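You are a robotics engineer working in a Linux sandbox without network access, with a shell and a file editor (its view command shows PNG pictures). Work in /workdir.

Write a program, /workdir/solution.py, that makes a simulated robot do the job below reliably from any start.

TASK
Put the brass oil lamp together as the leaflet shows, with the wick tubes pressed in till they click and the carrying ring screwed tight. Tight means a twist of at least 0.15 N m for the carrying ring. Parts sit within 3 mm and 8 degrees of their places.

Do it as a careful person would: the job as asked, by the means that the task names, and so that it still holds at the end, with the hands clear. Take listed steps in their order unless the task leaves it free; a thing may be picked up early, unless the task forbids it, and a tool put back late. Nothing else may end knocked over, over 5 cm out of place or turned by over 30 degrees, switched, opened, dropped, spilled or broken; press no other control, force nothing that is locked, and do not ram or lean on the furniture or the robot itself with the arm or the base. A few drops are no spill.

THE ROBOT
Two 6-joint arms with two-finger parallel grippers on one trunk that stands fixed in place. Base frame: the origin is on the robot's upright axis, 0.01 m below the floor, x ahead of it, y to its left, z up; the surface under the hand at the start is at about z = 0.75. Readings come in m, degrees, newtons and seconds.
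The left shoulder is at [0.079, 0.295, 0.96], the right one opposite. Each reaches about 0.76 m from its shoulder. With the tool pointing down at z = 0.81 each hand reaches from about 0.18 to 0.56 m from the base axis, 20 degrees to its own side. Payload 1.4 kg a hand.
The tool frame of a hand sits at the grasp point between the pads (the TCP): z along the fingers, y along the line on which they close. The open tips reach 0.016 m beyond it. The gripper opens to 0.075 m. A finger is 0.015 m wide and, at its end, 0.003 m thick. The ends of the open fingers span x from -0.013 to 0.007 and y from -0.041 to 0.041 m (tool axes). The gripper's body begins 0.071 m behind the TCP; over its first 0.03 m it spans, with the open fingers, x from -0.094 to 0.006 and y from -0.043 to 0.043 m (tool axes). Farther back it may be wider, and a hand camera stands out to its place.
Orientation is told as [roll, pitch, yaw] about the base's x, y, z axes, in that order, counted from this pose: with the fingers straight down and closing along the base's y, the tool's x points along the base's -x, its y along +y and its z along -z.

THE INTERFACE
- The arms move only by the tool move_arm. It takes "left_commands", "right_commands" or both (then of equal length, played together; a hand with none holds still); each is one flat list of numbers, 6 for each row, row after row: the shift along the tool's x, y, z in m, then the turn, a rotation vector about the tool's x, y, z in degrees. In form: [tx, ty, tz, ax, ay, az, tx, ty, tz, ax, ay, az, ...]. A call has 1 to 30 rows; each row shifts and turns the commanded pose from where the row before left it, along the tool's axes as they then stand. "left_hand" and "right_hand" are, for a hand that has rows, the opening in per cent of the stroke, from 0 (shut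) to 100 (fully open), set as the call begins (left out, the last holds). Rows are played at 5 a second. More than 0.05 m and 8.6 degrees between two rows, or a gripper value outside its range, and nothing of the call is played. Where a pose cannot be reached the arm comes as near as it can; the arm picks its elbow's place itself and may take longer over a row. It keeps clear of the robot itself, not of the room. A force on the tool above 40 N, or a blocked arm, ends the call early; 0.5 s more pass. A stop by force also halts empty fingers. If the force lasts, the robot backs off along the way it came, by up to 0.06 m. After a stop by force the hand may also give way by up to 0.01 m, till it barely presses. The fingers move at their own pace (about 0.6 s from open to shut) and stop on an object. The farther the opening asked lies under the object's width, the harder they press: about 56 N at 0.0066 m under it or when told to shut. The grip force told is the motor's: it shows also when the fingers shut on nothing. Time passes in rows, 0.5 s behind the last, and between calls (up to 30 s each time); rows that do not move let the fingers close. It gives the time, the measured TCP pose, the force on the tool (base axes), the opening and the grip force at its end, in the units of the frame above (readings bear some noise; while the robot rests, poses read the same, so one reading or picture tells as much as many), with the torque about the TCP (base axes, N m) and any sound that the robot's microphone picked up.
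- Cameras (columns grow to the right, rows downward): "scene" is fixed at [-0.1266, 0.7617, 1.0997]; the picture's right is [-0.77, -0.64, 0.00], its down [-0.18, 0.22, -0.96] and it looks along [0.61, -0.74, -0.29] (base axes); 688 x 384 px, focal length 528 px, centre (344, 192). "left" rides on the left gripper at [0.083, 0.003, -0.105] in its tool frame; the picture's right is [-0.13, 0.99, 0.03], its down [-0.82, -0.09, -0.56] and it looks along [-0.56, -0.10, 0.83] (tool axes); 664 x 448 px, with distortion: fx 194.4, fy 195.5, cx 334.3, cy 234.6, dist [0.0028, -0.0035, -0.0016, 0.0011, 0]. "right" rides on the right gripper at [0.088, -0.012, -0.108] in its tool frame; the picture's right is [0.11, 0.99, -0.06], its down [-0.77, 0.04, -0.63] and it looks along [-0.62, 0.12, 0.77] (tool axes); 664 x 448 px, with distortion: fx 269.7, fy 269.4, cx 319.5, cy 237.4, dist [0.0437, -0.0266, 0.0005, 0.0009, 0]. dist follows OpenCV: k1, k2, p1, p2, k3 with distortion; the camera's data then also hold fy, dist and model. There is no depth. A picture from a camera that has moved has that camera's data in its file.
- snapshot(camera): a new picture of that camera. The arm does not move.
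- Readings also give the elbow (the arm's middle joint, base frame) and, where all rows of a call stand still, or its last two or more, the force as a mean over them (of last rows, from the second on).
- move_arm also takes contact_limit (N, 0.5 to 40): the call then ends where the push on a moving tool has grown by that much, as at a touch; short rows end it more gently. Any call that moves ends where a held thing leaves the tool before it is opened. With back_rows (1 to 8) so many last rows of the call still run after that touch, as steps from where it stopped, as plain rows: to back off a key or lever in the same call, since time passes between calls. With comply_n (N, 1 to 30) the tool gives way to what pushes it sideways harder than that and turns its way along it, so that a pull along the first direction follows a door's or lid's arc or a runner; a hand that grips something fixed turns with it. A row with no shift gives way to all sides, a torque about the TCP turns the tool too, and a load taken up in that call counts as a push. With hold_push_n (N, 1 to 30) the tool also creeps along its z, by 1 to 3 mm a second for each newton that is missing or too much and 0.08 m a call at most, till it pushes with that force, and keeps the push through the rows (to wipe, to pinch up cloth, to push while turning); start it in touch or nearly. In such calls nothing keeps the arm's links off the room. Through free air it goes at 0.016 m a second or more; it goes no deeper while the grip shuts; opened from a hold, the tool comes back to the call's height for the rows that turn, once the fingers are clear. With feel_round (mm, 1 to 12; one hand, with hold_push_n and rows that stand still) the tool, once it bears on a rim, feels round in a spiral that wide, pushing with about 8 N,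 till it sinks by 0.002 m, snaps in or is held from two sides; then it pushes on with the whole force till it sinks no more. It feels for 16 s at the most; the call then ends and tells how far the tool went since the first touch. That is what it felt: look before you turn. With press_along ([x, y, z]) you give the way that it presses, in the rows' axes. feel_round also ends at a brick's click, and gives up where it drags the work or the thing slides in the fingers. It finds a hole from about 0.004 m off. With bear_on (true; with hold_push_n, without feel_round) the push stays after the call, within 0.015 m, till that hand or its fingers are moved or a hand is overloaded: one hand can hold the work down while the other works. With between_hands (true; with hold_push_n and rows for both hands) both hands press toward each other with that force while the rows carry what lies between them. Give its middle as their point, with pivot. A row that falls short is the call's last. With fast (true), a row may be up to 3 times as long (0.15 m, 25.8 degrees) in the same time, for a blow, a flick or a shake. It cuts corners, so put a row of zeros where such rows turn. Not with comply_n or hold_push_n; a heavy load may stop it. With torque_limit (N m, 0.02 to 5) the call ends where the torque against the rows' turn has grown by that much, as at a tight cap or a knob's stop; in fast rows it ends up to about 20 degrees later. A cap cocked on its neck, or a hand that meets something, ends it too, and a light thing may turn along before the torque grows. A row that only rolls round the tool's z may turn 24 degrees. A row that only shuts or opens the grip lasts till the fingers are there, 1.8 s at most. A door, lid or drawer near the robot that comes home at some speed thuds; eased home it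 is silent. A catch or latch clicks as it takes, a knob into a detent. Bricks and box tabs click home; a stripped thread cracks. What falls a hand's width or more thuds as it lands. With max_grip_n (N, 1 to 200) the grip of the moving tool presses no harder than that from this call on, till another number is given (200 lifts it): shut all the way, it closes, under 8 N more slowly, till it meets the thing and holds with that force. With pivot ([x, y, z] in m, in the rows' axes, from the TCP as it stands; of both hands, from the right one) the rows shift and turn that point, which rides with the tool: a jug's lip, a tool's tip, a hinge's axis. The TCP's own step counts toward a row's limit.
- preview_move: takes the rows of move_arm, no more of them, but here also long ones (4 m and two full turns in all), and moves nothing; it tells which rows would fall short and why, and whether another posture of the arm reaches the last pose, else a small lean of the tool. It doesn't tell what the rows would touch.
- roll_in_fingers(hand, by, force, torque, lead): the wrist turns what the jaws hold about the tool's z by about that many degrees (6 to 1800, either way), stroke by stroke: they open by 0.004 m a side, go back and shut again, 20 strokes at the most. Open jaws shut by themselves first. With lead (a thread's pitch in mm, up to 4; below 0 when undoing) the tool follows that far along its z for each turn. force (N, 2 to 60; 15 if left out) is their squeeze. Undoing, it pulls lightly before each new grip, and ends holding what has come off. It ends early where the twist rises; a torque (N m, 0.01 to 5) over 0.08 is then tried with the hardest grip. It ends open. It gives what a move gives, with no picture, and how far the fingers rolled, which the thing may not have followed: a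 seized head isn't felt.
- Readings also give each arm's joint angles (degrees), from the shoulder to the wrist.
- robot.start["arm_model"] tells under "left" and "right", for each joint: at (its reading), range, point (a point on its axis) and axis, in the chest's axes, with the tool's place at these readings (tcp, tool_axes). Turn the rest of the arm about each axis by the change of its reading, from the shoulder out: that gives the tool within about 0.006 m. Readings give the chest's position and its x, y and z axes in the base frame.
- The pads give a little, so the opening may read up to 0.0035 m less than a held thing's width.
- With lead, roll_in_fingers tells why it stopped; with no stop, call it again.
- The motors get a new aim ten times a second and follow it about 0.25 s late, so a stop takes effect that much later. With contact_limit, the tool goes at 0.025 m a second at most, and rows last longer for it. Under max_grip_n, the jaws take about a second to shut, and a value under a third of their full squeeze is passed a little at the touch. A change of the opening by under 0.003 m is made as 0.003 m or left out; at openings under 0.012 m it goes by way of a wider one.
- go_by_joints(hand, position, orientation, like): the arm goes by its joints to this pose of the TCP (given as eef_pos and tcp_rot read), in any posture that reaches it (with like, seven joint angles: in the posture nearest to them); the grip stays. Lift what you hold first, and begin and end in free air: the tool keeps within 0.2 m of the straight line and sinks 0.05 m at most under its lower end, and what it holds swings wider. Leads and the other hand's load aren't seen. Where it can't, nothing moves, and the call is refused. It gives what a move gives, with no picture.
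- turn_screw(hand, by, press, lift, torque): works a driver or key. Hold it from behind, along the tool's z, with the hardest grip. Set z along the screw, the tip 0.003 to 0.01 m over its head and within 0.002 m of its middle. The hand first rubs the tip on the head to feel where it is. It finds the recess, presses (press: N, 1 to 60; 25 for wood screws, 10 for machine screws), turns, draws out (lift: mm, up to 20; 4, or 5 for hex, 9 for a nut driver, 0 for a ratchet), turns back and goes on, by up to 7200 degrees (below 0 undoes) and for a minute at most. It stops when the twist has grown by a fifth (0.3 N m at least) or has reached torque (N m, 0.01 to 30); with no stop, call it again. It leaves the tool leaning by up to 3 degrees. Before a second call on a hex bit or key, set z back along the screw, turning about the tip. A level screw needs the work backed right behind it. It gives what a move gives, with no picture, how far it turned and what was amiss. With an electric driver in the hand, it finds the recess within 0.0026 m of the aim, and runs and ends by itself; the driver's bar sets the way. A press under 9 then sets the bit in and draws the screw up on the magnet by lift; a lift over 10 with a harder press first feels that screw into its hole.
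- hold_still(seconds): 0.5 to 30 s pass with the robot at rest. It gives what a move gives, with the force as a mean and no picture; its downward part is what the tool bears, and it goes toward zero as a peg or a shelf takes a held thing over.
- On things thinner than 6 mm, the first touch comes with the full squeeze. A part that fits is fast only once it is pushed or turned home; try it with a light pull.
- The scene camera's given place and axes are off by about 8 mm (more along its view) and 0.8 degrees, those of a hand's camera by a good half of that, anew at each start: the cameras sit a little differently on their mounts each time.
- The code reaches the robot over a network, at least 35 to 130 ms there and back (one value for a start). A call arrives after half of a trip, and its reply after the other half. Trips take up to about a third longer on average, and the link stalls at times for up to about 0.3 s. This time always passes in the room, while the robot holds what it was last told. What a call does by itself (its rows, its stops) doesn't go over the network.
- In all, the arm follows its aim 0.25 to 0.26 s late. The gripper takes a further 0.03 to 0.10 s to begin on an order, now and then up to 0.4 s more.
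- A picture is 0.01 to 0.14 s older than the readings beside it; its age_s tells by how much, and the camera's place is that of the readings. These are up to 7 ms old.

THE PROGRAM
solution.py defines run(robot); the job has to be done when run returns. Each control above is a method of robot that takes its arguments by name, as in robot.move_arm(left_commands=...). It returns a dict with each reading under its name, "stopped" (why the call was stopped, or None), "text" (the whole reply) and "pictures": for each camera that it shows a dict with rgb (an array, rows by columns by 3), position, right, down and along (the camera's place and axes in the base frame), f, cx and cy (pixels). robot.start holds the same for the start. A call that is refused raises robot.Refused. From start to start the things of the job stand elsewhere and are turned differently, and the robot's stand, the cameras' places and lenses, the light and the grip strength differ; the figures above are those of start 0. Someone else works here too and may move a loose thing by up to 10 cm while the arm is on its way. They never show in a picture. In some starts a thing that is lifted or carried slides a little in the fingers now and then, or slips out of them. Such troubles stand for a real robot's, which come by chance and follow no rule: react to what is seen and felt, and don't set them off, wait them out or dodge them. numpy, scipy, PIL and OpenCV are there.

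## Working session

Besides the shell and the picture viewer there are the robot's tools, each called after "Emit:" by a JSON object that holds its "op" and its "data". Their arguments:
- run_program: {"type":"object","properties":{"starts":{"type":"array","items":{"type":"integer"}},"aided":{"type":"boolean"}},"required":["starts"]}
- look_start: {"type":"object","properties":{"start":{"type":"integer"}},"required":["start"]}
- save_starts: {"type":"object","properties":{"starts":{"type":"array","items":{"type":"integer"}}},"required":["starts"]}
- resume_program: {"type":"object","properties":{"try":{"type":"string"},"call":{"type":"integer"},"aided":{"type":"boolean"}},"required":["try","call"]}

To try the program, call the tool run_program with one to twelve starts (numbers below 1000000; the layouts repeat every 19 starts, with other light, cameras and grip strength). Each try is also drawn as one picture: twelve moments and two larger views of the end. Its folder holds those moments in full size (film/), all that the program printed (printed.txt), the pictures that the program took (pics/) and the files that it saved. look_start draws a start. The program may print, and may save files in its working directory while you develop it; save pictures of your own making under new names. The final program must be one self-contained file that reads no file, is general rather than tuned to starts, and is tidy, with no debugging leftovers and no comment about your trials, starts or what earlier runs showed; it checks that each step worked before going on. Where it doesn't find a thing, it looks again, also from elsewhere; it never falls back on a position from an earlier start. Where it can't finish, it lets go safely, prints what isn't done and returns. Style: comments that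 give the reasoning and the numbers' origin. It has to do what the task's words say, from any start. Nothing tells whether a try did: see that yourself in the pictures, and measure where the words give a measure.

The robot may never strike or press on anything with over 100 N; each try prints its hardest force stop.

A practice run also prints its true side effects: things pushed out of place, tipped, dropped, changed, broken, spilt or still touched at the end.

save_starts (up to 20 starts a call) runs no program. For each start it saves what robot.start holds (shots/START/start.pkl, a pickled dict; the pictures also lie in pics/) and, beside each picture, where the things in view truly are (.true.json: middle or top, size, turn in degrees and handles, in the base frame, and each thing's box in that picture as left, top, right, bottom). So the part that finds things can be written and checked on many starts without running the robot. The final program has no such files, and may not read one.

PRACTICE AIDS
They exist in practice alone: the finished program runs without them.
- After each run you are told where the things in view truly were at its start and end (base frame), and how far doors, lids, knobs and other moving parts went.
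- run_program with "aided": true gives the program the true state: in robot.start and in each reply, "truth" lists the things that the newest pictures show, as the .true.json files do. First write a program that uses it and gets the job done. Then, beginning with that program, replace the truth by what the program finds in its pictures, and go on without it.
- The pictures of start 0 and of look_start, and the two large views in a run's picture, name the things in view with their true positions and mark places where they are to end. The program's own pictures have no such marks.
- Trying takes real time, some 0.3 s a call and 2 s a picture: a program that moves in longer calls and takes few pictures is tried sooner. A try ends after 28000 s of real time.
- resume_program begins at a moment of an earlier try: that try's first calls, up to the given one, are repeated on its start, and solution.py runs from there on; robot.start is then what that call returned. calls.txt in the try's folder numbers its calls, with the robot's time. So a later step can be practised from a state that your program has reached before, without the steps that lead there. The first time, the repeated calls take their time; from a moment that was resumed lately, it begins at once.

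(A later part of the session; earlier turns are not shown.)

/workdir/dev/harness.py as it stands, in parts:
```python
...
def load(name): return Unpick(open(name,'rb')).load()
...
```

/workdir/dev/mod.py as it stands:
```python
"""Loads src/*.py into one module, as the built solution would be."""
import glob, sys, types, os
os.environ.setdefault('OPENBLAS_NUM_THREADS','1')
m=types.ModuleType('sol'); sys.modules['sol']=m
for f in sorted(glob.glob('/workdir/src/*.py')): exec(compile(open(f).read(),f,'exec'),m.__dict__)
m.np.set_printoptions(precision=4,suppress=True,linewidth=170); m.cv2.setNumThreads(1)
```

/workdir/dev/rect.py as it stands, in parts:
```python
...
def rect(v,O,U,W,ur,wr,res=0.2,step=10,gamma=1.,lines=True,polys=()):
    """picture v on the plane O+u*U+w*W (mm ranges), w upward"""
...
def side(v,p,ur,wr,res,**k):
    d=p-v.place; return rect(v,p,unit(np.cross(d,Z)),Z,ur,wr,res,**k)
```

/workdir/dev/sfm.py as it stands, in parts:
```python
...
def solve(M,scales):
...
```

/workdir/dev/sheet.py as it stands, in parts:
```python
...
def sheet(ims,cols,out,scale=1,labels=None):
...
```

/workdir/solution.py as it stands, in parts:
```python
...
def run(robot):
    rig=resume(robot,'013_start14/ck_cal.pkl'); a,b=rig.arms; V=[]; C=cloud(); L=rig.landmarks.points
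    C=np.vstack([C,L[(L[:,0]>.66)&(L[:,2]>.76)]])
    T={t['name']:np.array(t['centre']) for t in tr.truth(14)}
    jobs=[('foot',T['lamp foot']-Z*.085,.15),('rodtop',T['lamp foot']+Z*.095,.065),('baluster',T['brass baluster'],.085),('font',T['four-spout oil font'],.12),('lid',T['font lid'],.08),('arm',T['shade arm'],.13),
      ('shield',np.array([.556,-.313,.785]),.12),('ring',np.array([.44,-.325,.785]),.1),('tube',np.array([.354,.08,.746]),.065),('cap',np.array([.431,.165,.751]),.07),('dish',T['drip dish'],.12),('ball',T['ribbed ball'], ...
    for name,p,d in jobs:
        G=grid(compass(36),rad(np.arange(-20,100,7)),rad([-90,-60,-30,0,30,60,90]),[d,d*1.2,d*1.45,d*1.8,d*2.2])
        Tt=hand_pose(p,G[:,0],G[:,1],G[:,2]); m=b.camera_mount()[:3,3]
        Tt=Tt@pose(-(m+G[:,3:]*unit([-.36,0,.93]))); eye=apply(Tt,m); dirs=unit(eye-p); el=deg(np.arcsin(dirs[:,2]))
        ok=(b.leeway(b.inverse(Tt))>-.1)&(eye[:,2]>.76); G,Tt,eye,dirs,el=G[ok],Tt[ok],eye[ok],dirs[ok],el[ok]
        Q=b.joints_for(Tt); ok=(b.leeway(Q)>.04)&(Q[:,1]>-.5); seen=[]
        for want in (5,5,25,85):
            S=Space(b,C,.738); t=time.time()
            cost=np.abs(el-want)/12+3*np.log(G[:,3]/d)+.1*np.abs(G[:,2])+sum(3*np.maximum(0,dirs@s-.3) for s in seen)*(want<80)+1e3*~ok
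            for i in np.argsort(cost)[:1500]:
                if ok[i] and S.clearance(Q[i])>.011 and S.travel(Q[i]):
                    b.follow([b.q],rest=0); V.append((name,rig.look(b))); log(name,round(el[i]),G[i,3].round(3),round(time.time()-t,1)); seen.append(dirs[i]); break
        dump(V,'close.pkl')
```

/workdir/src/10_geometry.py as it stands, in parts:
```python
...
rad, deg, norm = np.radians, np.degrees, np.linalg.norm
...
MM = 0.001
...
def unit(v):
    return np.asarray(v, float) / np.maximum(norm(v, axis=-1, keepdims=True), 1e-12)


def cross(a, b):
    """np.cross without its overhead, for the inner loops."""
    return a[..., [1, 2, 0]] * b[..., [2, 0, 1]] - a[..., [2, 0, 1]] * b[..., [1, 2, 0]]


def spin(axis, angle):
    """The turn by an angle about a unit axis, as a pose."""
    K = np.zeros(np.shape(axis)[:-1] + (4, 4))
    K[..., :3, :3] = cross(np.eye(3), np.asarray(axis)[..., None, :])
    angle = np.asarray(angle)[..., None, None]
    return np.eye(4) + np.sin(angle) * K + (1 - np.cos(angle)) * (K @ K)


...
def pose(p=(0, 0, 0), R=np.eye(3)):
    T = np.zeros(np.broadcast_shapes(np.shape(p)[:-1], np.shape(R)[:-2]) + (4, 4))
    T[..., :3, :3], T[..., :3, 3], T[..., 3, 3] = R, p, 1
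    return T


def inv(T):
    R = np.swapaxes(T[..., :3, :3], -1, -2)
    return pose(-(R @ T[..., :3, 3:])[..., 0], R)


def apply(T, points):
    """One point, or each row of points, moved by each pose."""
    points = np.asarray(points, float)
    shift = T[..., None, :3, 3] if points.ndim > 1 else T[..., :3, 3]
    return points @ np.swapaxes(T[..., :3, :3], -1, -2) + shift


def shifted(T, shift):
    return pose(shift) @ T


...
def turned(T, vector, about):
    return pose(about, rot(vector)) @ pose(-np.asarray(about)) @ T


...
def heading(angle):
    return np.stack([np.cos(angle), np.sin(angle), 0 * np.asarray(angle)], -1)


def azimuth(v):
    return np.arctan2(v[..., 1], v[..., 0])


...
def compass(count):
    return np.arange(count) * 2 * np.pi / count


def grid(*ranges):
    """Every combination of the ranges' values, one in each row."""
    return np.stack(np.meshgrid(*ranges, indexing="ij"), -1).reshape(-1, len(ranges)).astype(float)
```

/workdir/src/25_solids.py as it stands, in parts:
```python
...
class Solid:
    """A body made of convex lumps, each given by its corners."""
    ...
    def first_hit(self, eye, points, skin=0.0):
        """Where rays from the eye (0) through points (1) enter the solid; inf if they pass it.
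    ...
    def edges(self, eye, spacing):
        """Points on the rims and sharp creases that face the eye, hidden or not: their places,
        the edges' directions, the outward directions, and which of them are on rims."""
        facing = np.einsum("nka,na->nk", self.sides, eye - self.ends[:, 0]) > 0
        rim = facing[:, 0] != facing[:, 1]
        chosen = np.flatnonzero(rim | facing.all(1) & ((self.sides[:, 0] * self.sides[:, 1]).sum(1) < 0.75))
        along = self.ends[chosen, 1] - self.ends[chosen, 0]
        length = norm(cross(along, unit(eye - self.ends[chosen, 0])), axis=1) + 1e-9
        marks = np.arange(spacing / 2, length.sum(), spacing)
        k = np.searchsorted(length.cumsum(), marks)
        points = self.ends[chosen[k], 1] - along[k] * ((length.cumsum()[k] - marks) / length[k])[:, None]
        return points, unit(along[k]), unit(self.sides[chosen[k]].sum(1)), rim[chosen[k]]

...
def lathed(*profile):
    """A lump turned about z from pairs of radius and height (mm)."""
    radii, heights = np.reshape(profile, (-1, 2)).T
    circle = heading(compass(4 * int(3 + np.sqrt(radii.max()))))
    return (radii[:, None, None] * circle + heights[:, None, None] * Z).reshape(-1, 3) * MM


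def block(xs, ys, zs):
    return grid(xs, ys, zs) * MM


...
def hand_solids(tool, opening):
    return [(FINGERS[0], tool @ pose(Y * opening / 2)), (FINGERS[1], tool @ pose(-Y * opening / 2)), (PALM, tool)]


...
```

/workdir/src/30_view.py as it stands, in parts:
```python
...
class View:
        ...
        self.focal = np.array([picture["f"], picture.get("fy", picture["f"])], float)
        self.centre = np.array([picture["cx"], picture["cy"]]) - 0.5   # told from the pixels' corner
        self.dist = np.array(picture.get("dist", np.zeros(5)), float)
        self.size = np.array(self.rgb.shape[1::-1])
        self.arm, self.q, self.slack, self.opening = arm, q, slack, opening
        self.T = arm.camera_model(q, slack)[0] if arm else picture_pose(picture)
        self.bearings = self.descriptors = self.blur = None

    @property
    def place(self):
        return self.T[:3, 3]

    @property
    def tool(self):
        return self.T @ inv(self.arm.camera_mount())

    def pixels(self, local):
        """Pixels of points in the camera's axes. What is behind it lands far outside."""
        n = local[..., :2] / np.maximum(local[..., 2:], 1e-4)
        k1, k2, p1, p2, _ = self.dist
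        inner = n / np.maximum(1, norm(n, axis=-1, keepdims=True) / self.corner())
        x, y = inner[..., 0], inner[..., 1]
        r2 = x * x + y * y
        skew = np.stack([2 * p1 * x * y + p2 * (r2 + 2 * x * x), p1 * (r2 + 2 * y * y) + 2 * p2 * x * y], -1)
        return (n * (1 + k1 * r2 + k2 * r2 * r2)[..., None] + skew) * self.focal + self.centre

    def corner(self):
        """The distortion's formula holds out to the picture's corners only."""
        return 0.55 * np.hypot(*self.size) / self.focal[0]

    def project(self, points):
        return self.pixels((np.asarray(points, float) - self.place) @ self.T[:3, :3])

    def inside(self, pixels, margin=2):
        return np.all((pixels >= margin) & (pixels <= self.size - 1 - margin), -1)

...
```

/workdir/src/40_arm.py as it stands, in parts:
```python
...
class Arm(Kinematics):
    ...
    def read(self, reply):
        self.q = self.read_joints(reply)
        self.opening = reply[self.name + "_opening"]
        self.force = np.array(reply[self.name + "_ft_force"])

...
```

View /workdir/tmp/a.png

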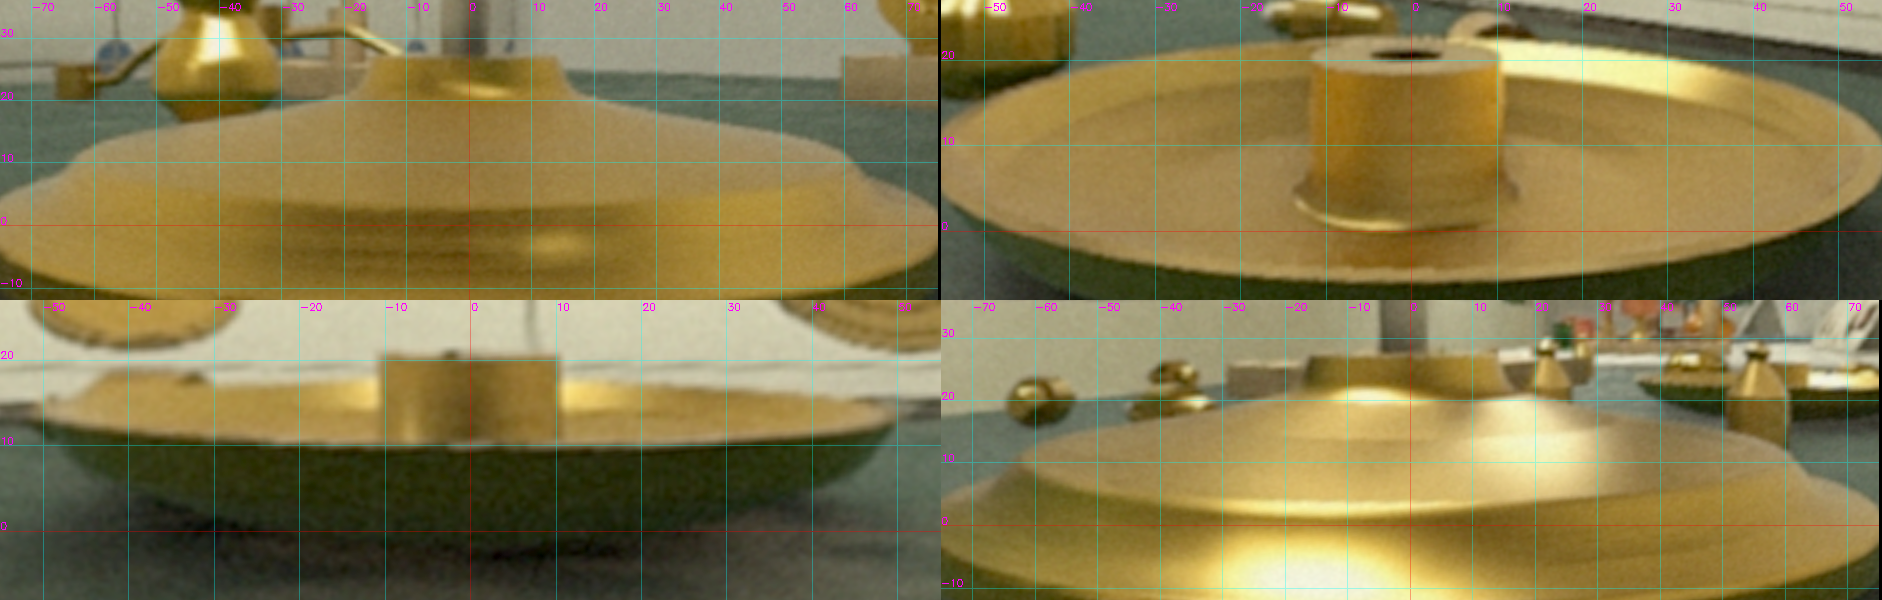

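View /workdir/tmp/b.png

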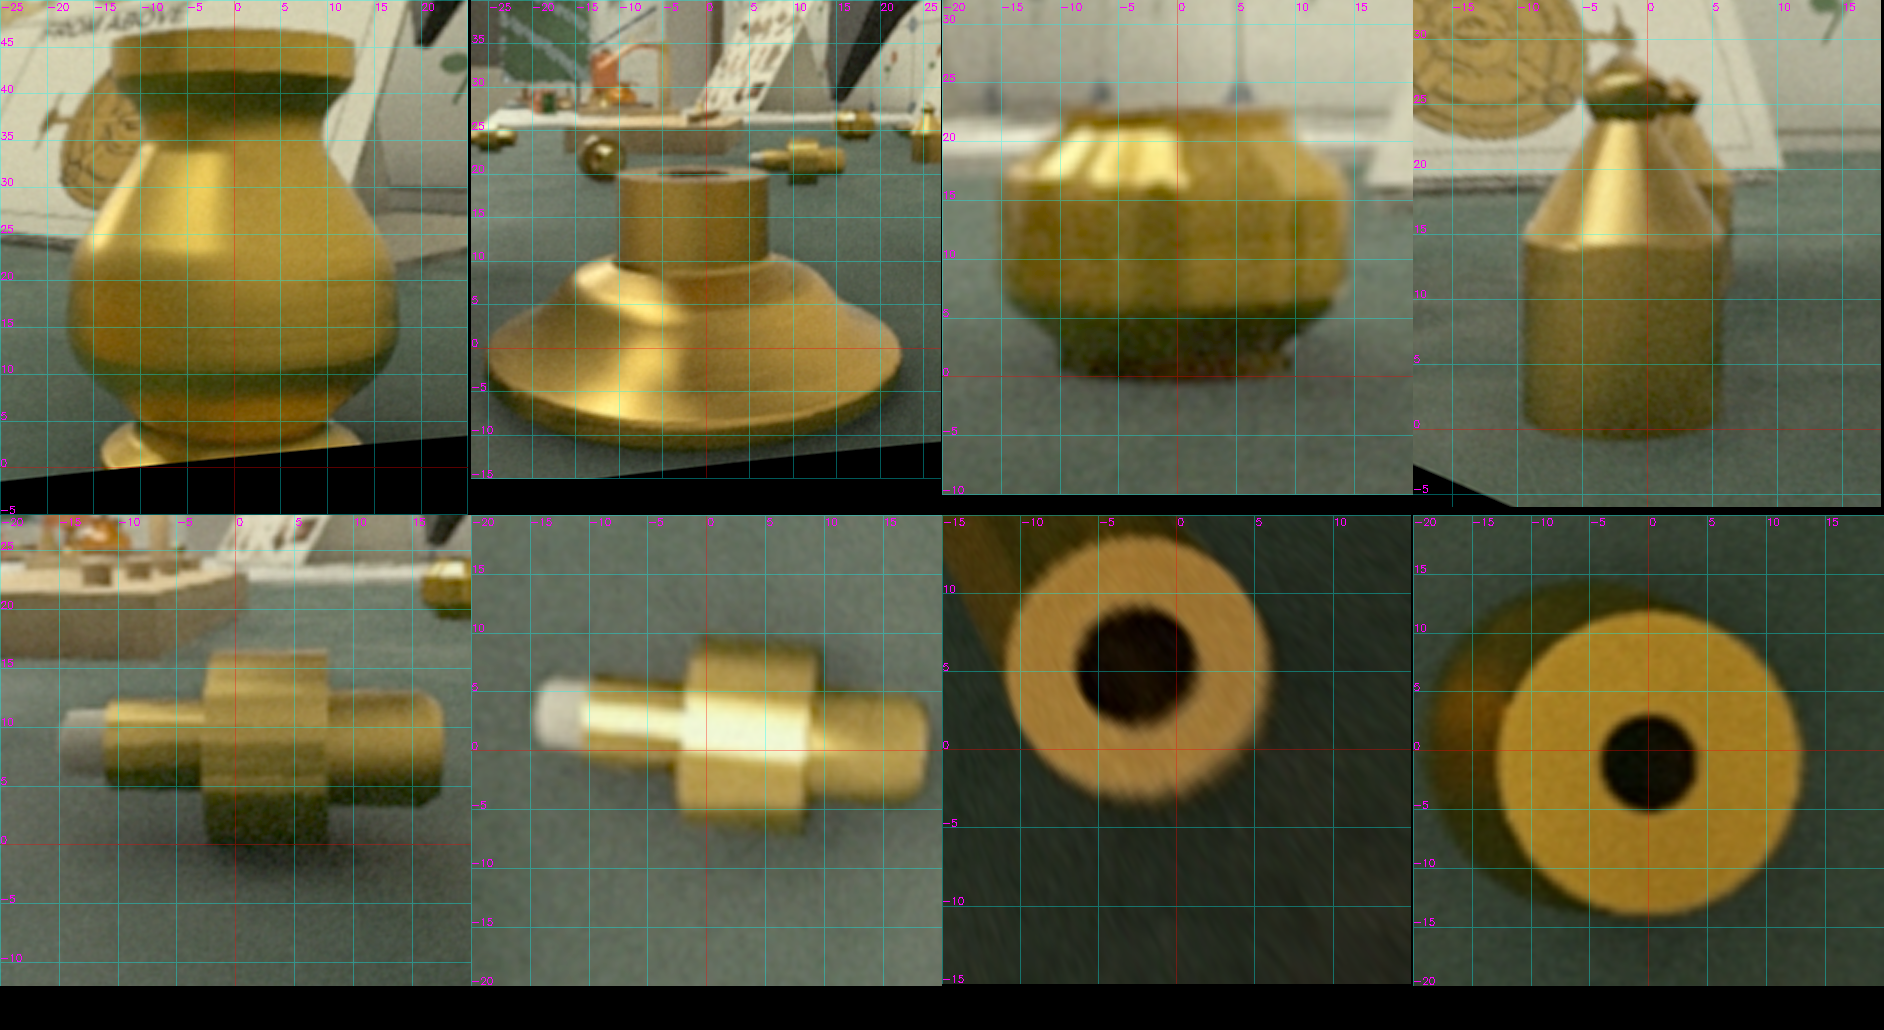

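```bash
cd /workdir/dev && python - <<'E'
from rect import *
V=[v for n,v in load('../runs/016_start14/close.pkl')]
o=np.array([.0014,.004,0]); z=.737
P=lambda x,y: np.array([x,y,z])+o
F=P(.427,-.194); A=P(.709,-.063)
for k in (12,13,14): print(deg(azimuth(F-V[k].place)))
for k in (19,20,21,22): print(deg(azimuth(A-V[k].place)))
I=[rect(V[12],F,heading(rad(113+45)),Z,(-80,80),(-8,45),.17,step=10,gamma=.7),rect(V[13],F,heading(rad(113+45)),Z,(-80,80),(-8,45),.17,step=10,gamma=.7),
 rect(V[20],A,heading(rad(-145)),Z,(-110,110),(-10,62),.234,step=10,gamma=.7),rect(V[21],A,heading(rad(-145)),Z,(-110,110),(-10,62),.234,step=10,gamma=.7)]
sheet(I,2,'../tmp/a.png')
u=heading(rad(158)); w=heading(rad(248))
I=[rect(V[15],F+Z*.033,u,w,(-80,80),(-80,80),.34,step=10,gamma=.7),rect(V[14],F+Z*.033,u,w,(-80,80),(-80,80),.34,step=10,gamma=.7),
 rect(V[22],A+Z*.012+heading(rad(-145))*.094,heading(rad(-145)),heading(rad(-55)),(-15,15),(-15,15),.064,step=5,gamma=.7),side(V[19],A,(-20,20),(10,50),.085,step=5,gamma=.7),
 rect(V[24],P(.556,-.313),heading(rad(13)),Z,(-35,35),(12,85),.15,step=10,gamma=.7),side(V[25],P(.556,-.313),(-35,35),(12,85),.15,step=10,gamma=.7),side(V[27],P(.425,-.328),(-35,35),(12,85),.15,step=10,gamma=.7),side(V[28],P(.425,-.328),(-35,35),(12,85),.15,step=10,gamma=.7)]
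sheet(I,4,'../tmp/b.png')
E
```

```text
40.78279478236449
-48.235298491980195
107.27877351832593
30.699333725710567
80.15439099816959
-48.74212222102669
43.70311728746647
```

View /workdir/tmp/a.png

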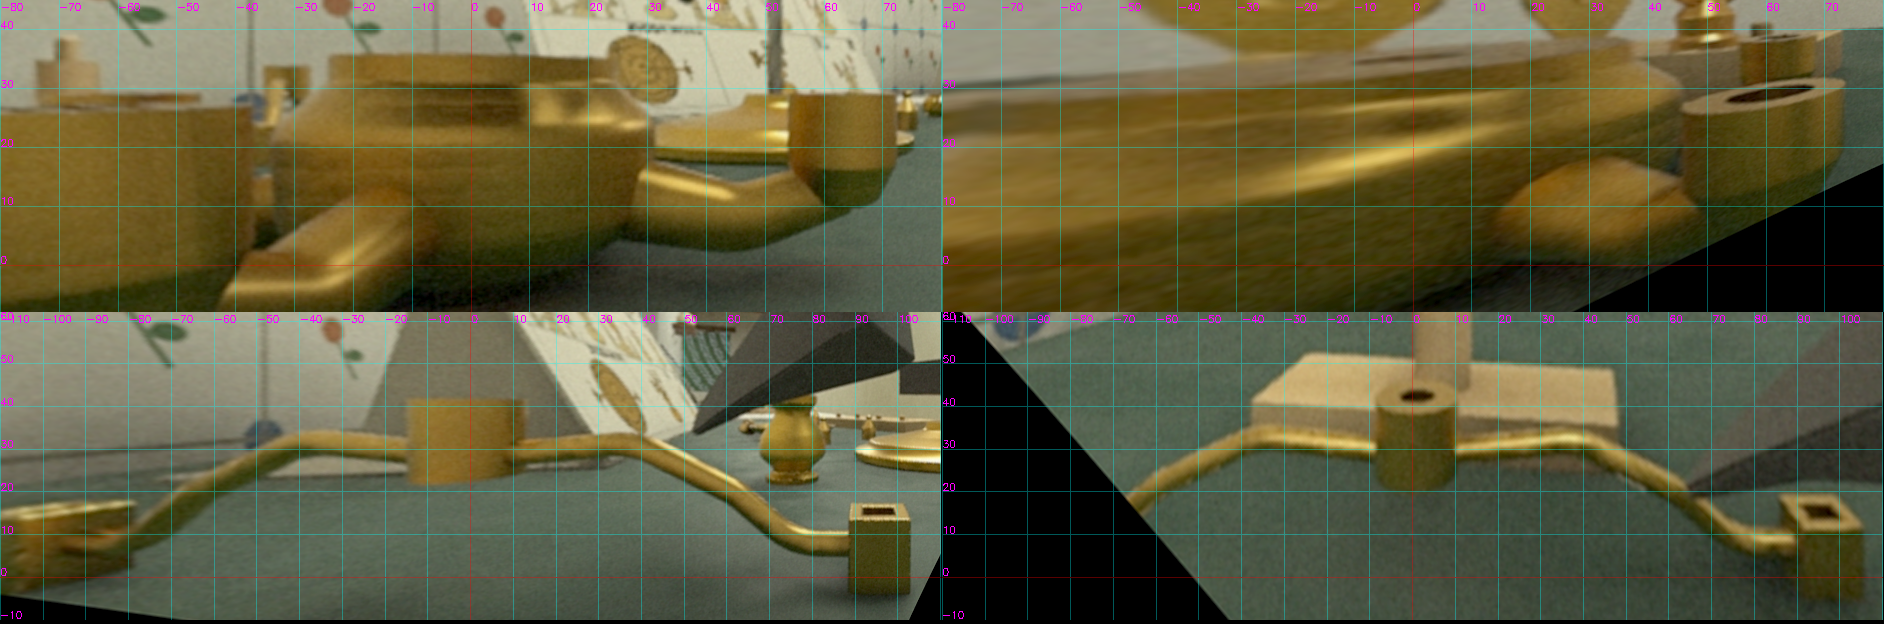

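View /workdir/tmp/b.png

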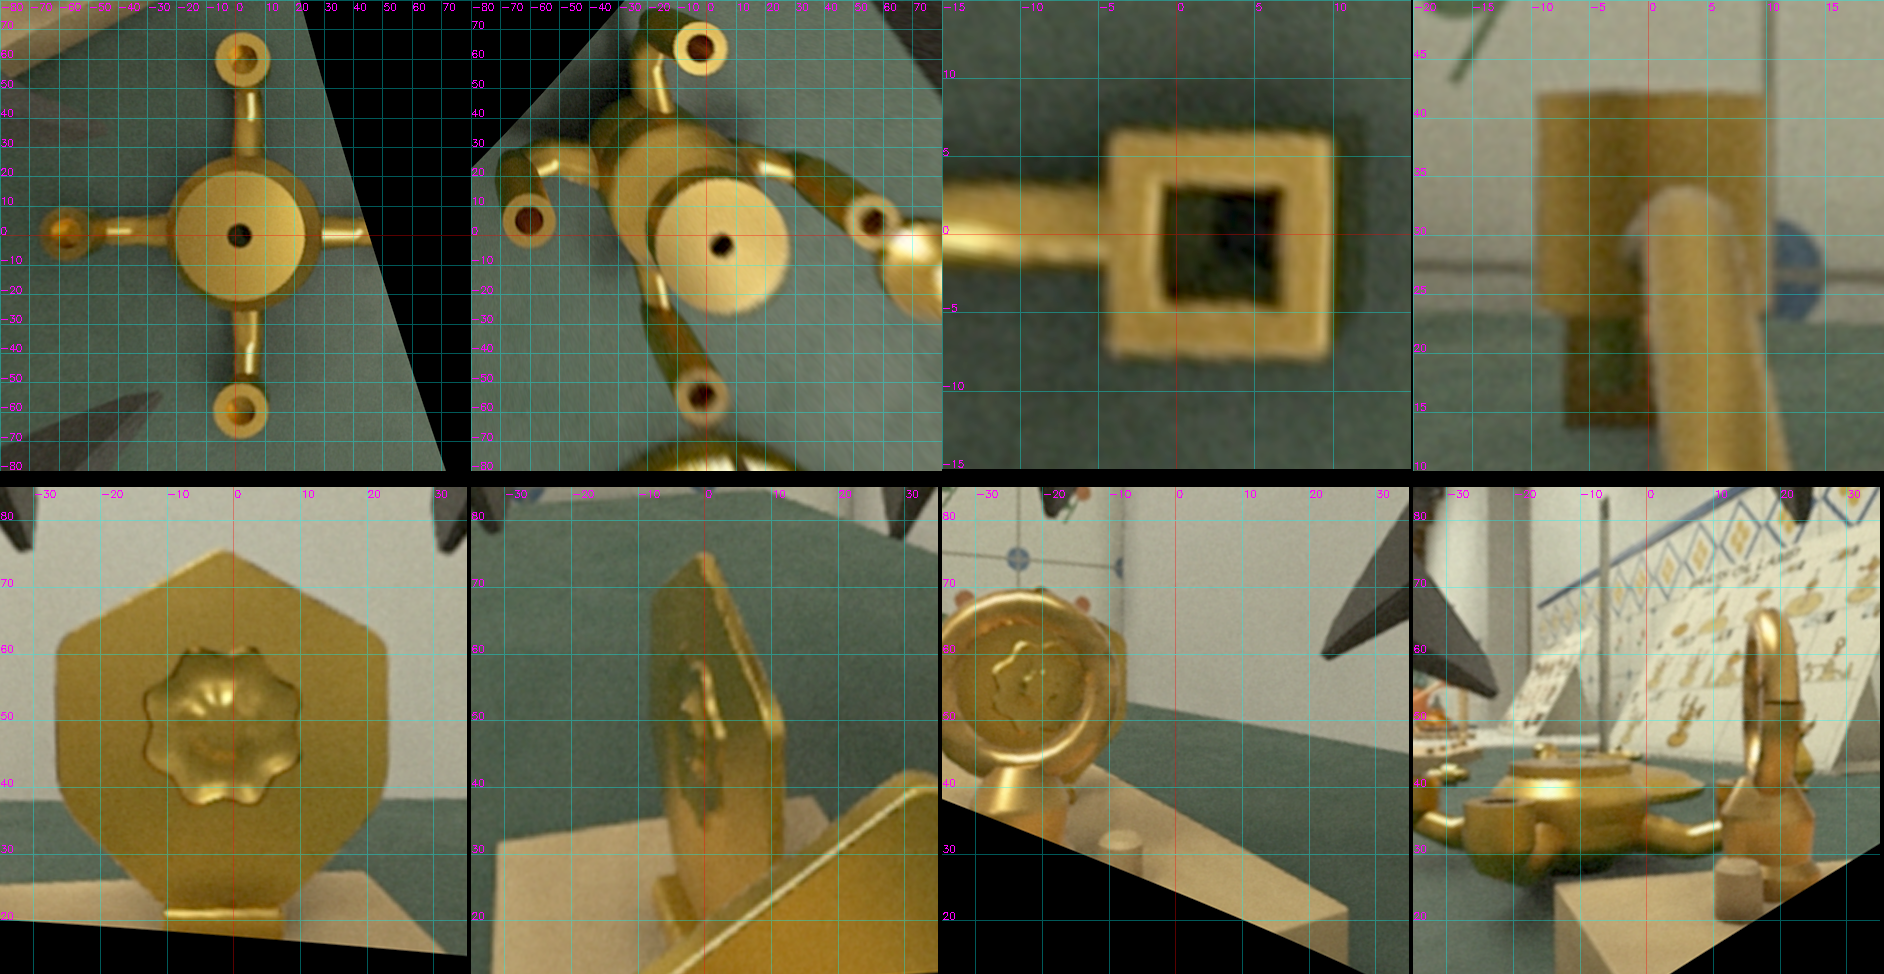

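```bash
cd /workdir && cat > src/27_parts.py <<'E'
# ------------------------------------------------------------------- parts
# Shapes in mm, measured in close-up pictures. Each stands on z = 0 as it does in the lamp.

def bore(radius, top):
    """A hole's mouth, as a plug that stands just proud so that its rim counts as an edge."""
    return lathed(radius, top - 2, radius, top + 0.03)


def piped(*stations):
    """Lumps of a bent bar in the x-z plane, from triples of x, z and radius."""
    ball = unit(np.delete(grid(*[(-1, 0, 1)] * 3), 13, 0)) * 1.04
    ends = [MM * (r * ball + (x, 0, z)) for x, z, r in np.reshape(stations, (-1, 3))]
    return [np.vstack(pair) for pair in zip(ends, ends[1:])]


def repeated(lumps, count):
    return [apply(spin(Z, angle), lump) for angle in compass(count) for lump in lumps]


ROD_TOP, SPOUT, SPOUT_TOP, ARM_END, ARM_END_TOP = 204.5, 61.5, 30, 94.2, 17
SHIELD_PLATE = [(x * side, y, z) for x, z in ((9, 17), (22.5, 30), (24.7, 35), (24.7, 55.5), (23, 58), (0.7, 71))
                for side in (-1, 1) for y in (-1.1, 1.1)]
LUMPS = {
    "foot": [lathed(69, 0, 69, 3, 60, 6), lathed(60.5, 5.5, 57, 10.5, 48, 14, 17, 20.5),
             lathed(17, 20, 15, 26.7), lathed(3.8, 26, 3.8, 186, 3.6, 202, 3, ROD_TOP)],
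    "baluster": [lathed(13.8, 0, 13.8, 2.5, 10, 6), lathed(10, 6, 15.5, 11.5, 17, 17, 15.8, 24, 9.4, 35),
                 lathed(9.4, 35, 10, 37.5, 12.8, 41.5, 12.8, 45.5), bore(4.1, 45.5)],
    "dish": [lathed(20, 0, 38, 4), lathed(10.8, 3, 10.8, 19.8), bore(4.1, 19.8)],
    "ball": [lathed(9.8, 0, 9.8, 21.7), lathed(9.8, 2, 14.2, 7, 14.4, 15.5, 10, 20), bore(4.1, 21.7)],
    "font": [lathed(18, 0, 26, 5, 28.7, 15, 28.5, 24, 22, 31), lathed(21.6, 30, 21.6, 37.4), bore(4.1, 37.4)]
    + repeated(piped(26, 11.5, 6.3, 45, 9, 5.4, 59, 15, 5)
               + [lump + SPOUT * MM * X for lump in (lathed(6, 11, 9, 17, 9, SPOUT_TOP), bore(4.8, SPOUT_TOP))], 4),
    "lid": [lathed(23.6, 0, 23.6, 2, 15, 7.2), lathed(15.2, 7, 13, 10.5, 8.8, 12),
            lathed(8.8, 11, 8.8, 21.7), bore(4.1, 21.7)],
    "tube": [lathed(3.7, 0, 4.6, 1.5, 4.6, 10), lathed(8.2, 9.9, 8.2, 20.2), lathed(3.7, 20, 3.7, 28.8),
             lathed(2.9, 28, 2.9, 32.5)],
    "cap": [lathed(7.8, 0, 7.8, 14.5, 2.2, 23.3), lathed(2, 23, 3.1, 25, 2.2, 26.8, 0.7, 27.6)],
    "arm": [lathed(9.8, 23, 9.8, 42.5), bore(4.1, 42.5)]
    + repeated(piped(9, 30, 2.7, 37, 31.5, 2.7, 58, 20.5, 2.7, 72, 10, 2.7, 78, 8.5, 2.7, 88, 8.5, 2.7)
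               + [block((ARM_END - w, ARM_END + w), (-w, w), zs) for w, zs in
                  ((7, (0, ARM_END_TOP)), (3.8, (15, ARM_END_TOP + 0.03)))], 2),
    "shield": [np.array(SHIELD_PLATE) * MM, block((-9, 9), (-5.4, 5.4), (13, 17)),
               block((-3.4, 3.4), (-3.4, 3.4), (0, 14))],
    "ring": [lathed(9.8, 0, 9.8, 14, 4.5, 21)]
    + piped([(15.5 * np.sin(a), 34.7 - 15.5 * np.cos(a), 3.2) for a in np.linspace(0, 2 * np.pi, 17)]),
}
# The dish's wall is hollow, so it is made of staves.
LUMPS["dish"] += repeated([np.array([r * heading(a) + z * Z for a in (0, np.pi / 12)
                                     for r, z in ((36, 4), (38, 3.8), (45, 8), (49, 13), (47.5, 13))]) * MM], 24)


@functools.cache
def shape_of(kind, scale):
    return Solid([lump * scale for lump in LUMPS[kind]])


class Thing:
    """One part of the lamp and where it is believed to be."""

    def __init__(self, kind, T, scale):
        self.kind, self.T, self.scale = kind, T, scale

    @property
    def shape(self):
        return shape_of(self.kind, self.scale)

    @property
    def middle(self):
        return apply(self.T, self.shape.middle)

    def at(self, x, y, z):
        """Where a point of its shape (mm) is."""
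        return apply(self.T, np.array([x, y, z]) * MM * self.scale)
E
cat > src/50_fitting.py <<'E'
# ---------------------------------------------------------------- fitting
# A thing's pose is the one at which its shape's edges fall on edges in the pictures.

class Outline:
    """The edges of a thing that a view should show, and the picture's edges near them."""

    STEP = 0.5   # pixels between the samples across an edge

    def __init__(self, view, thing, solids, reach):
        shape, T = thing.shape, thing.T
        eye = apply(inv(T), view.place)
        distance = norm(eye - shape.middle)
        points, along, outward, rim = shape.edges(eye, max(2 * distance / view.focal[0], shape.radius / 40))
        probes = points + 0.1 * MM * outward
        hit = shape.first_hit(eye, probes)
        seen = (hit > 1 - 0.5 * MM / distance) & view.inside(view.project(apply(T, points)), 4)
        for solid, U in solids + view.hands:
            if U is not T and seen.any():
                local = inv(U) @ T
                seen[seen] = solid.first_hit(apply(local, eye), apply(local, probes[seen])) > 1 - 1.5 * MM / distance
        self.view, self.points, self.outer = view, apply(T, points[seen]), (np.isinf(hit) & rim)[seen]
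        self.pixels = view.project(self.points)
        slope = np.stack([view.project(self.points + 1e-5 * axis) - self.pixels for axis in np.eye(3)], -1) / 1e-5
        tangent, out = (np.einsum("nia,na->ni", slope, v[seen] @ T[:3, :3].T) for v in (along, outward))
        self.normal = unit(tangent[:, ::-1] * (1, -1))
        across = cross(along[seen], points[seen] - eye)
        across *= np.sign((across * outward[seen]).sum(1))[:, None]
        self.by_shift = np.einsum("ni,nia->na", self.normal, slope)
        flip = np.where((self.by_shift * (across @ T[:3, :3].T)).sum(1) < 0, -1, 1)[:, None]
        self.normal, self.by_shift = self.normal * flip, self.by_shift * flip
        self.find_edges(reach)

    def find_edges(self, reach):
        """Each peak of the change in colour is a candidate: the likelier, the stronger it is
        and, on the outer outline, the more it looks like the end of brass."""
        steps = np.arange(-np.ceil(reach) - 3, np.ceil(reach) + 3.1, self.STEP)
        spots = self.pixels[:, None] + self.normal[:, None] * steps[:, None]
        aside = self.normal[:, None, ::-1] * (0.7, -0.7)
        colour = (sample(self.view.colour, spots + aside) + sample(self.view.colour, spots - aside)) / 2
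        change = norm(colour[:, 2:, :3] - colour[:, :-2, :3], axis=2)[:, 2:-2]
        before, here, after = change[:, :-2], change[:, 1:-1], change[:, 2:]
        peak = (here > before) & (here >= after)
        drop = np.clip(colour[:, :-8, 3] - colour[:, 8:, 3], 0, 1)
        merit = peak * here ** 2 / (here ** 2 + 9 ** 2) * np.where(self.outer[:, None], 0.25 + 0.75 * drop, 0.3)
        offsets = steps[4:-4] + self.STEP * peak * (before - after) / (2 * (before + after - 2 * here) - 1e-9)
        best = np.argsort(-merit, 1)[:, :6]
        self.offsets, self.merit = np.take_along_axis(offsets, best, 1), np.take_along_axis(merit, best, 1)
        middle = len(steps) // 2
        self.within, self.without = colour[:, middle - 3, 3], colour[:, middle + 5, 3]


def sample(image, pixels):
    """The image's values at any array of pixel positions."""
    flat = np.float32(np.clip(pixels, -9, 2000)).reshape(-1, 2)
    padded = np.resize(flat, (len(flat) // 1024 + 1, 1024, 2))
    values = cv2.remap(image, padded, None, cv2.INTER_LINEAR, borderMode=cv2.BORDER_REPLICATE)
    return values.reshape(-1, *image.shape[2:])[:len(flat)].reshape(pixels.shape[:-1] + image.shape[2:])


def fit(views, groups, others=(), start=0.004):
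    """Moves groups of things to where the views show them.

    A group is a list of things that move as one, and a matrix whose columns are the steps
    (see nudged) by which it may typically be off. start is how far off edges may be at first.
    Each view may itself be a little off, which cancels between things that it shows together.
    Returns for each group its outlines, and the covariance of its middle's step."""
    solids = lambda: [(t.shape, t.T) for t in dict.fromkeys([*others, *(t for things, _ in groups for t in things)])]
    first = np.cumsum([2 * len(views)] + [freedom.shape[1] for _, freedom in groups])
    state, middles = np.zeros(first[-1]), [things[0].middle for things, _ in groups]
    ranges = np.array([norm(view.place - middles[0]) for view in views])
    zoom = np.array([view.focal[0] for view in views]) / ranges
    wobble = zoom * np.hypot(0.5 * MM, 0.002 * ranges)
    for share in (1, 0.5, 0.2, 0):
        outlines, rows = [[] for _ in groups], []
        for (g, (things, freedom)), (v, view) in itertools.product(enumerate(groups), enumerate(views)):
            slack = 0.6 * max(1, start * zoom[v] / 0.6) ** share
            view = view.panned(state[2 * v:2 * v + 2] * wobble[v])
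            for thing in things:
                outline = Outline(view, thing, solids(), 2 * slack)
                A = np.zeros((len(outline.points), len(state)))
                A[:, 2 * v:2 * v + 2] = outline.normal * wobble[v]
                A[:, first[g]:first[g + 1]] = np.c_[
                    outline.by_shift, cross(outline.points - middles[g], outline.by_shift)] @ freedom
                outlines[g].append(outline)
                rows.append((A, outline.offsets, outline.merit, np.full((len(A), 1), slack)))
        A, offsets, merit, slack = (np.vstack(column) for column in zip(*rows))
        change = np.zeros(len(state))
        for tighter in (1, 0.85, 0.7, 0.6, 0.5, 0.5):
            width = np.maximum(0.6, slack * tighter)
            miss = offsets - (A @ change)[:, None]
            weight = merit * np.exp(-0.5 * (miss / width) ** 2)
            # Neighbouring samples share their faults, so each counts for a quarter.
            weight /= (0.15 + weight.sum(1, keepdims=True)) * 4 * width ** 2
            hessian = A.T * weight.sum(1) @ A + np.eye(len(state))
            change += np.linalg.solve(hessian, A.T @ (weight * miss).sum(1) - state - change)
        state += change
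        for g, (things, freedom) in enumerate(groups):
            step = freedom @ change[first[g]:first[g + 1]]
            for thing in things:
                thing.T = shifted(turned(thing.T, step[3:], middles[g]), step[:3])
            middles[g] = middles[g] + step[:3]
    doubt = np.linalg.inv(hessian)
    return [(found, freedom @ doubt[a:b, a:b] @ freedom.T)
            for found, (_, freedom), a, b in zip(outlines, groups, first, first[1:])]
E
python - <<'E'
p='/workdir/src/30_view.py'; s=open(p).read()
s=s.replace('''    def pixels(self, local):''','''    @property
    def hands(self):
        return hand_solids(self.tool, self.opening)

    @functools.cached_property
    def colour(self):
        """Brightness, two differences of colour, and how much like brass (0 to 1)."""
        r, g, b = cv2.split(cv2.GaussianBlur(np.float32(self.rgb), (0, 0), 0.6))
        brass = np.clip(((r + g + 10) / (2 * b + 10) - 1.5) / 0.4, 0, 1)
        return cv2.merge([(r + g + b) / 3, r - b, r - g, brass])

    def panned(self, pixels):
        self.colour
        view = copy.copy(self)
        view.centre = self.centre + pixels
        return view

    def pixels(self, local):''')
open(p,'w').write(s)
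p='/workdir/src/10_geometry.py'; s=open(p).read()
s="import copy\n"+s
open(p,'w').write(s)
E
cd dev; cat >> rect.py <<'E'
def overlay(v,things,size=470,pad=1.25,gamma=.7,centre=None,half=None):
    c=v.project(things[0].middle if centre is None else centre); px=v.project(apply(things[0].T,things[0].shape.corners))
    if centre is None: c=(px.min(0)+px.max(0))/2
    h=half or max(12,min(330,np.ptp(px,axis=0).max()/2*pad)); k=size/2/h
    M=np.array([[-k,0,size/2+k*c[0]],[0,-k,size/2+k*c[1]]])
    im=cv2.warpAffine(v.rgb[...,::-1],M,(size,size),flags=cv2.INTER_CUBIC); im=np.uint8(255*(im/255.)**gamma)
    for t in things:
        o=Outline(v,t,[(x.shape,x.T) for x in things],1)
        for p,out in zip(o.pixels@M[:,:2].T+M[:,2],o.outer): cv2.circle(im,tuple(np.int32(p*16)),18,(255,0,255) if out else (255,255,0),-1,cv2.LINE_AA,4)
    return im
E
cat > t_f1.py <<'E'
from rect import *
V=[v for n,v in load('../runs/016_start14/close.pkl')]
o=np.array([.0014,.004,0]); z=.737
P=lambda x,y,yaw=0,dz=0: pose(np.array([x,y,z+dz])+o)@spin(Z,rad(yaw))
J=dict(foot=(P(.466,.017),range(0,8)),baluster=(P(.597,.005),range(8,12)),font=(P(.427,-.194,158),range(12,16)),lid=(P(.317,-.083),range(16,19)),arm=(P(.709,-.063,-145),range(19,23)),
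 shield=(P(.556,-.313,13,.006),range(23,27)),ring=(P(.455,-.3,100,.021),range(27,31)),tube=(P(.354,.08,175,.008)@spin(Y,np.pi/2)@pose(-Z*.016),range(31,35)),cap=(P(.431,.165),range(35,39)),dish=(P(.487,.241),range(39,43)),ball=(P(.437,.335),range(43,47)))
I=[]
for n in sys.argv[1:]:
    T,ks=J[n]; t=Thing(n,T,1.0); W=[V[k] for k in ks]; t0=time.time()
    fit(W,[([t],np.diag([.005,.005,.003,.01,.01,.3]))]); t0=time.time()-t0
    fit(W,[([t],np.diag([.005,.005,.003,.02,.02,.3]))])
    print(n,t.T[:3,3],deg(t.T[:2,2]),deg(azimuth(t.T[:3,0])).round(1),round(t0,2))
    for v in (W*2)[:4]:
        u=Thing(n,t.T,1.0); fit([v],[([u],np.diag([.002,.002,.002,.001,.001,.001])@np.kron(np.eye(2),np.eye(3)-np.outer(*[unit(v.place-t.middle)]*2)))],start=.001); I.append(overlay(v,[u],size=400))
sheet(I,4,'../tmp/a.png')
E
python t_f1.py foot font arm
```

```text
Traceback (most recent call last):
  File "/workdir/dev/t_f1.py", line 8, in <module>
    for n in sys.argv[1:]:
             ^^^
NameError: name 'sys' is not defined. Did you forget to import 'sys'?
```

View /workdir/tmp/a.png

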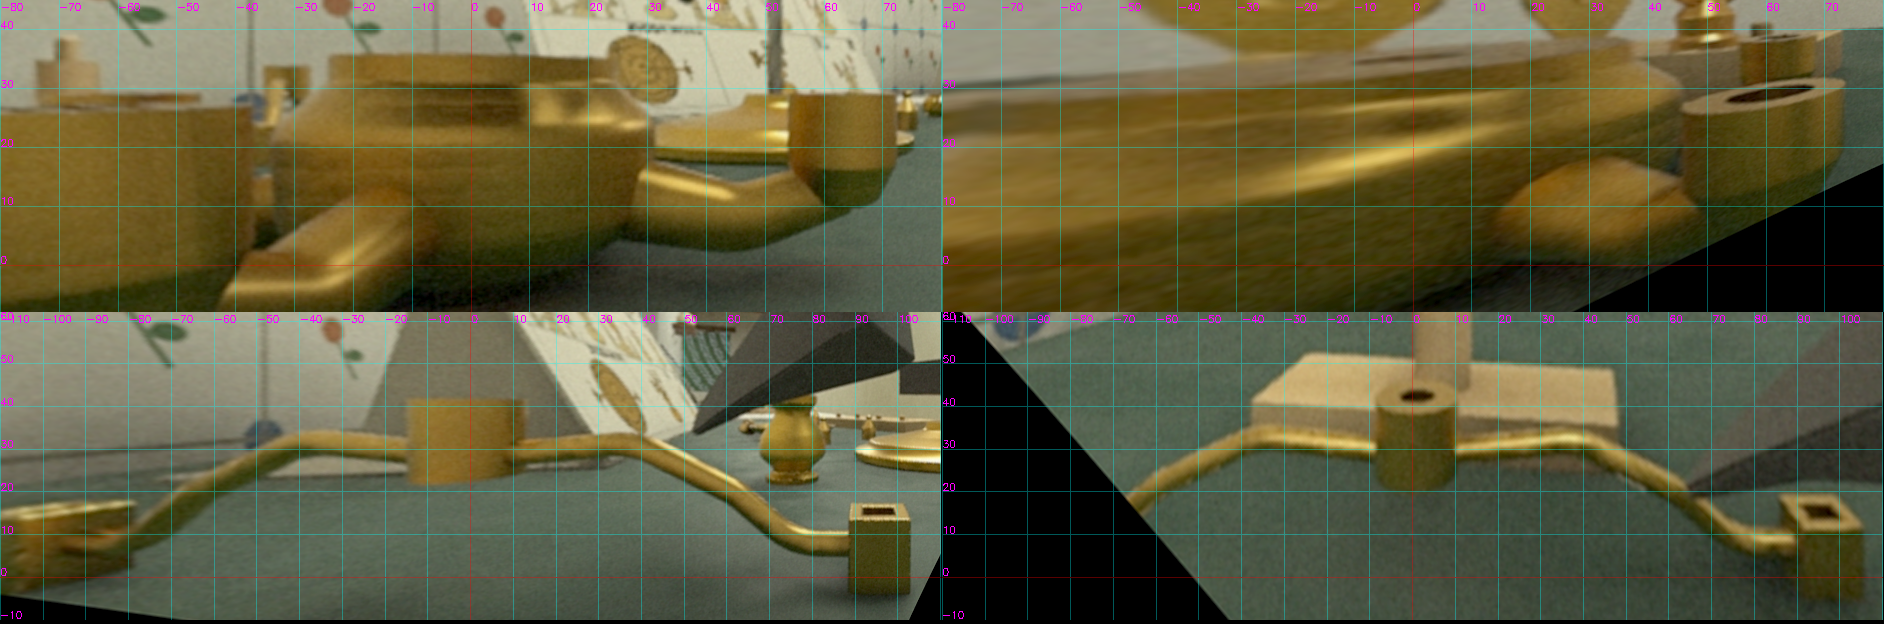

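```bash
cd /workdir/dev; sed -i '1s/import sol, pickle/import sys, sol, pickle/' harness.py; rm -f ../tmp/*.png; python t_f1.py foot font arm
```

```text
foot [0.4676 0.0221 0.7398] [-0.0631 -0.3877] -1.5 0.15
font [ 0.4269 -0.1885  0.7363] [-0.1386 -0.495 ] 157.7 0.17
arm [ 0.7097 -0.0601  0.7368] [-0.0996 -0.6232] -145.8 0.08
```

View /workdir/tmp/a.png

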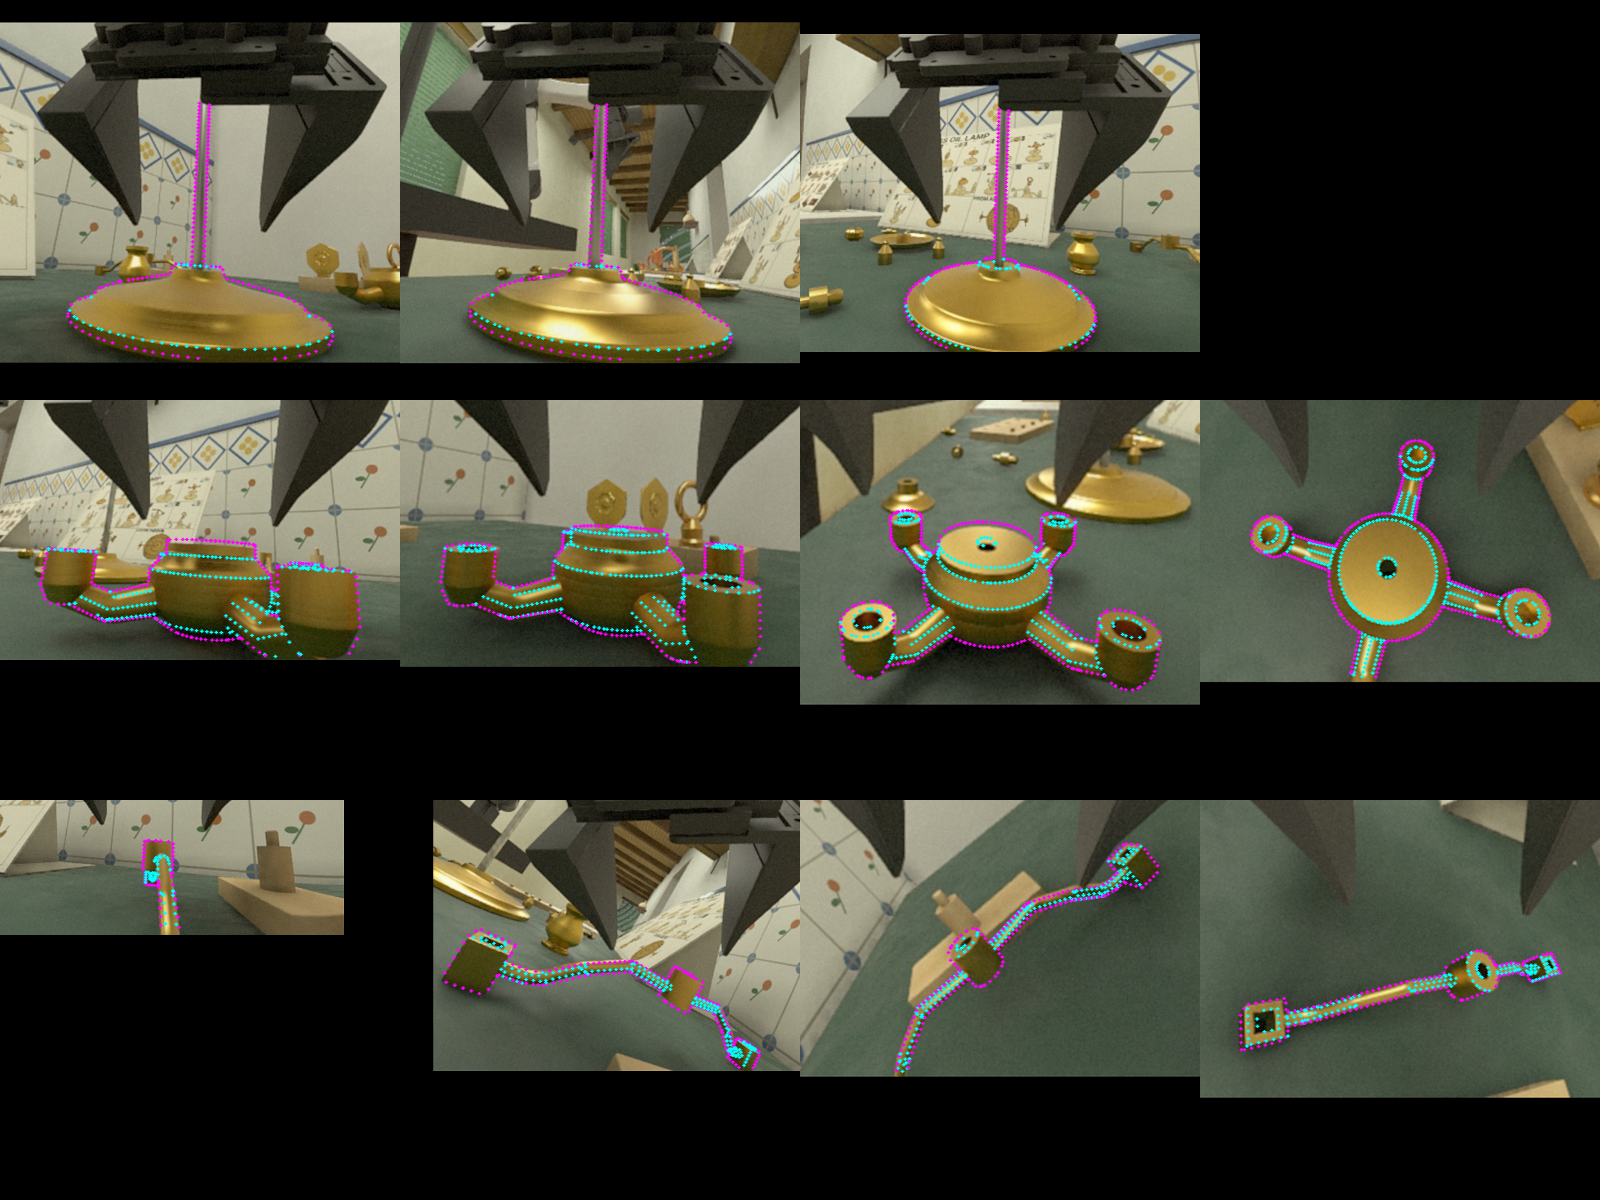

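```bash
cd /workdir/dev; sed -i 's/sum(1) < 0.75))/sum(1) < 0.5))/' ../src/25_solids.py; sed -i 's/P(.455,-.3,100,.021)/P(.449,-.325,95,.021)/' t_f1.py; sed -i 's/sheet(I,4/sheet(I,8/; s/size=400/size=245/' t_f1.py;  python t_f1.py baluster lid shield ring tube cap dish ball
```

```text
baluster [0.5977 0.0089 0.7372] [-0.4073 -0.8317] 4.3 0.1
lid [ 0.3179 -0.0768  0.7358] [-0.8173  0.8001] 0.8 0.07
shield [ 0.5565 -0.3095  0.7414] [-0.5317 -0.2725] 11.8 0.08
ring [ 0.4503 -0.3167  0.7571] [ 0.1507 -0.4862] 74.8 0.14
tube [0.3732 0.0841 0.7451] [-56.9413   6.363 ] -72.0 0.06
cap [0.433  0.1694 0.7384] [ 0.6604 -1.0754] 2.0 0.05
dish [0.4905 0.2431 0.7393] [-0.241 -0.667] 3.6 0.16
ball [0.4401 0.3401 0.7382] [ 0.5768 -0.5977] -0.4 0.05
```

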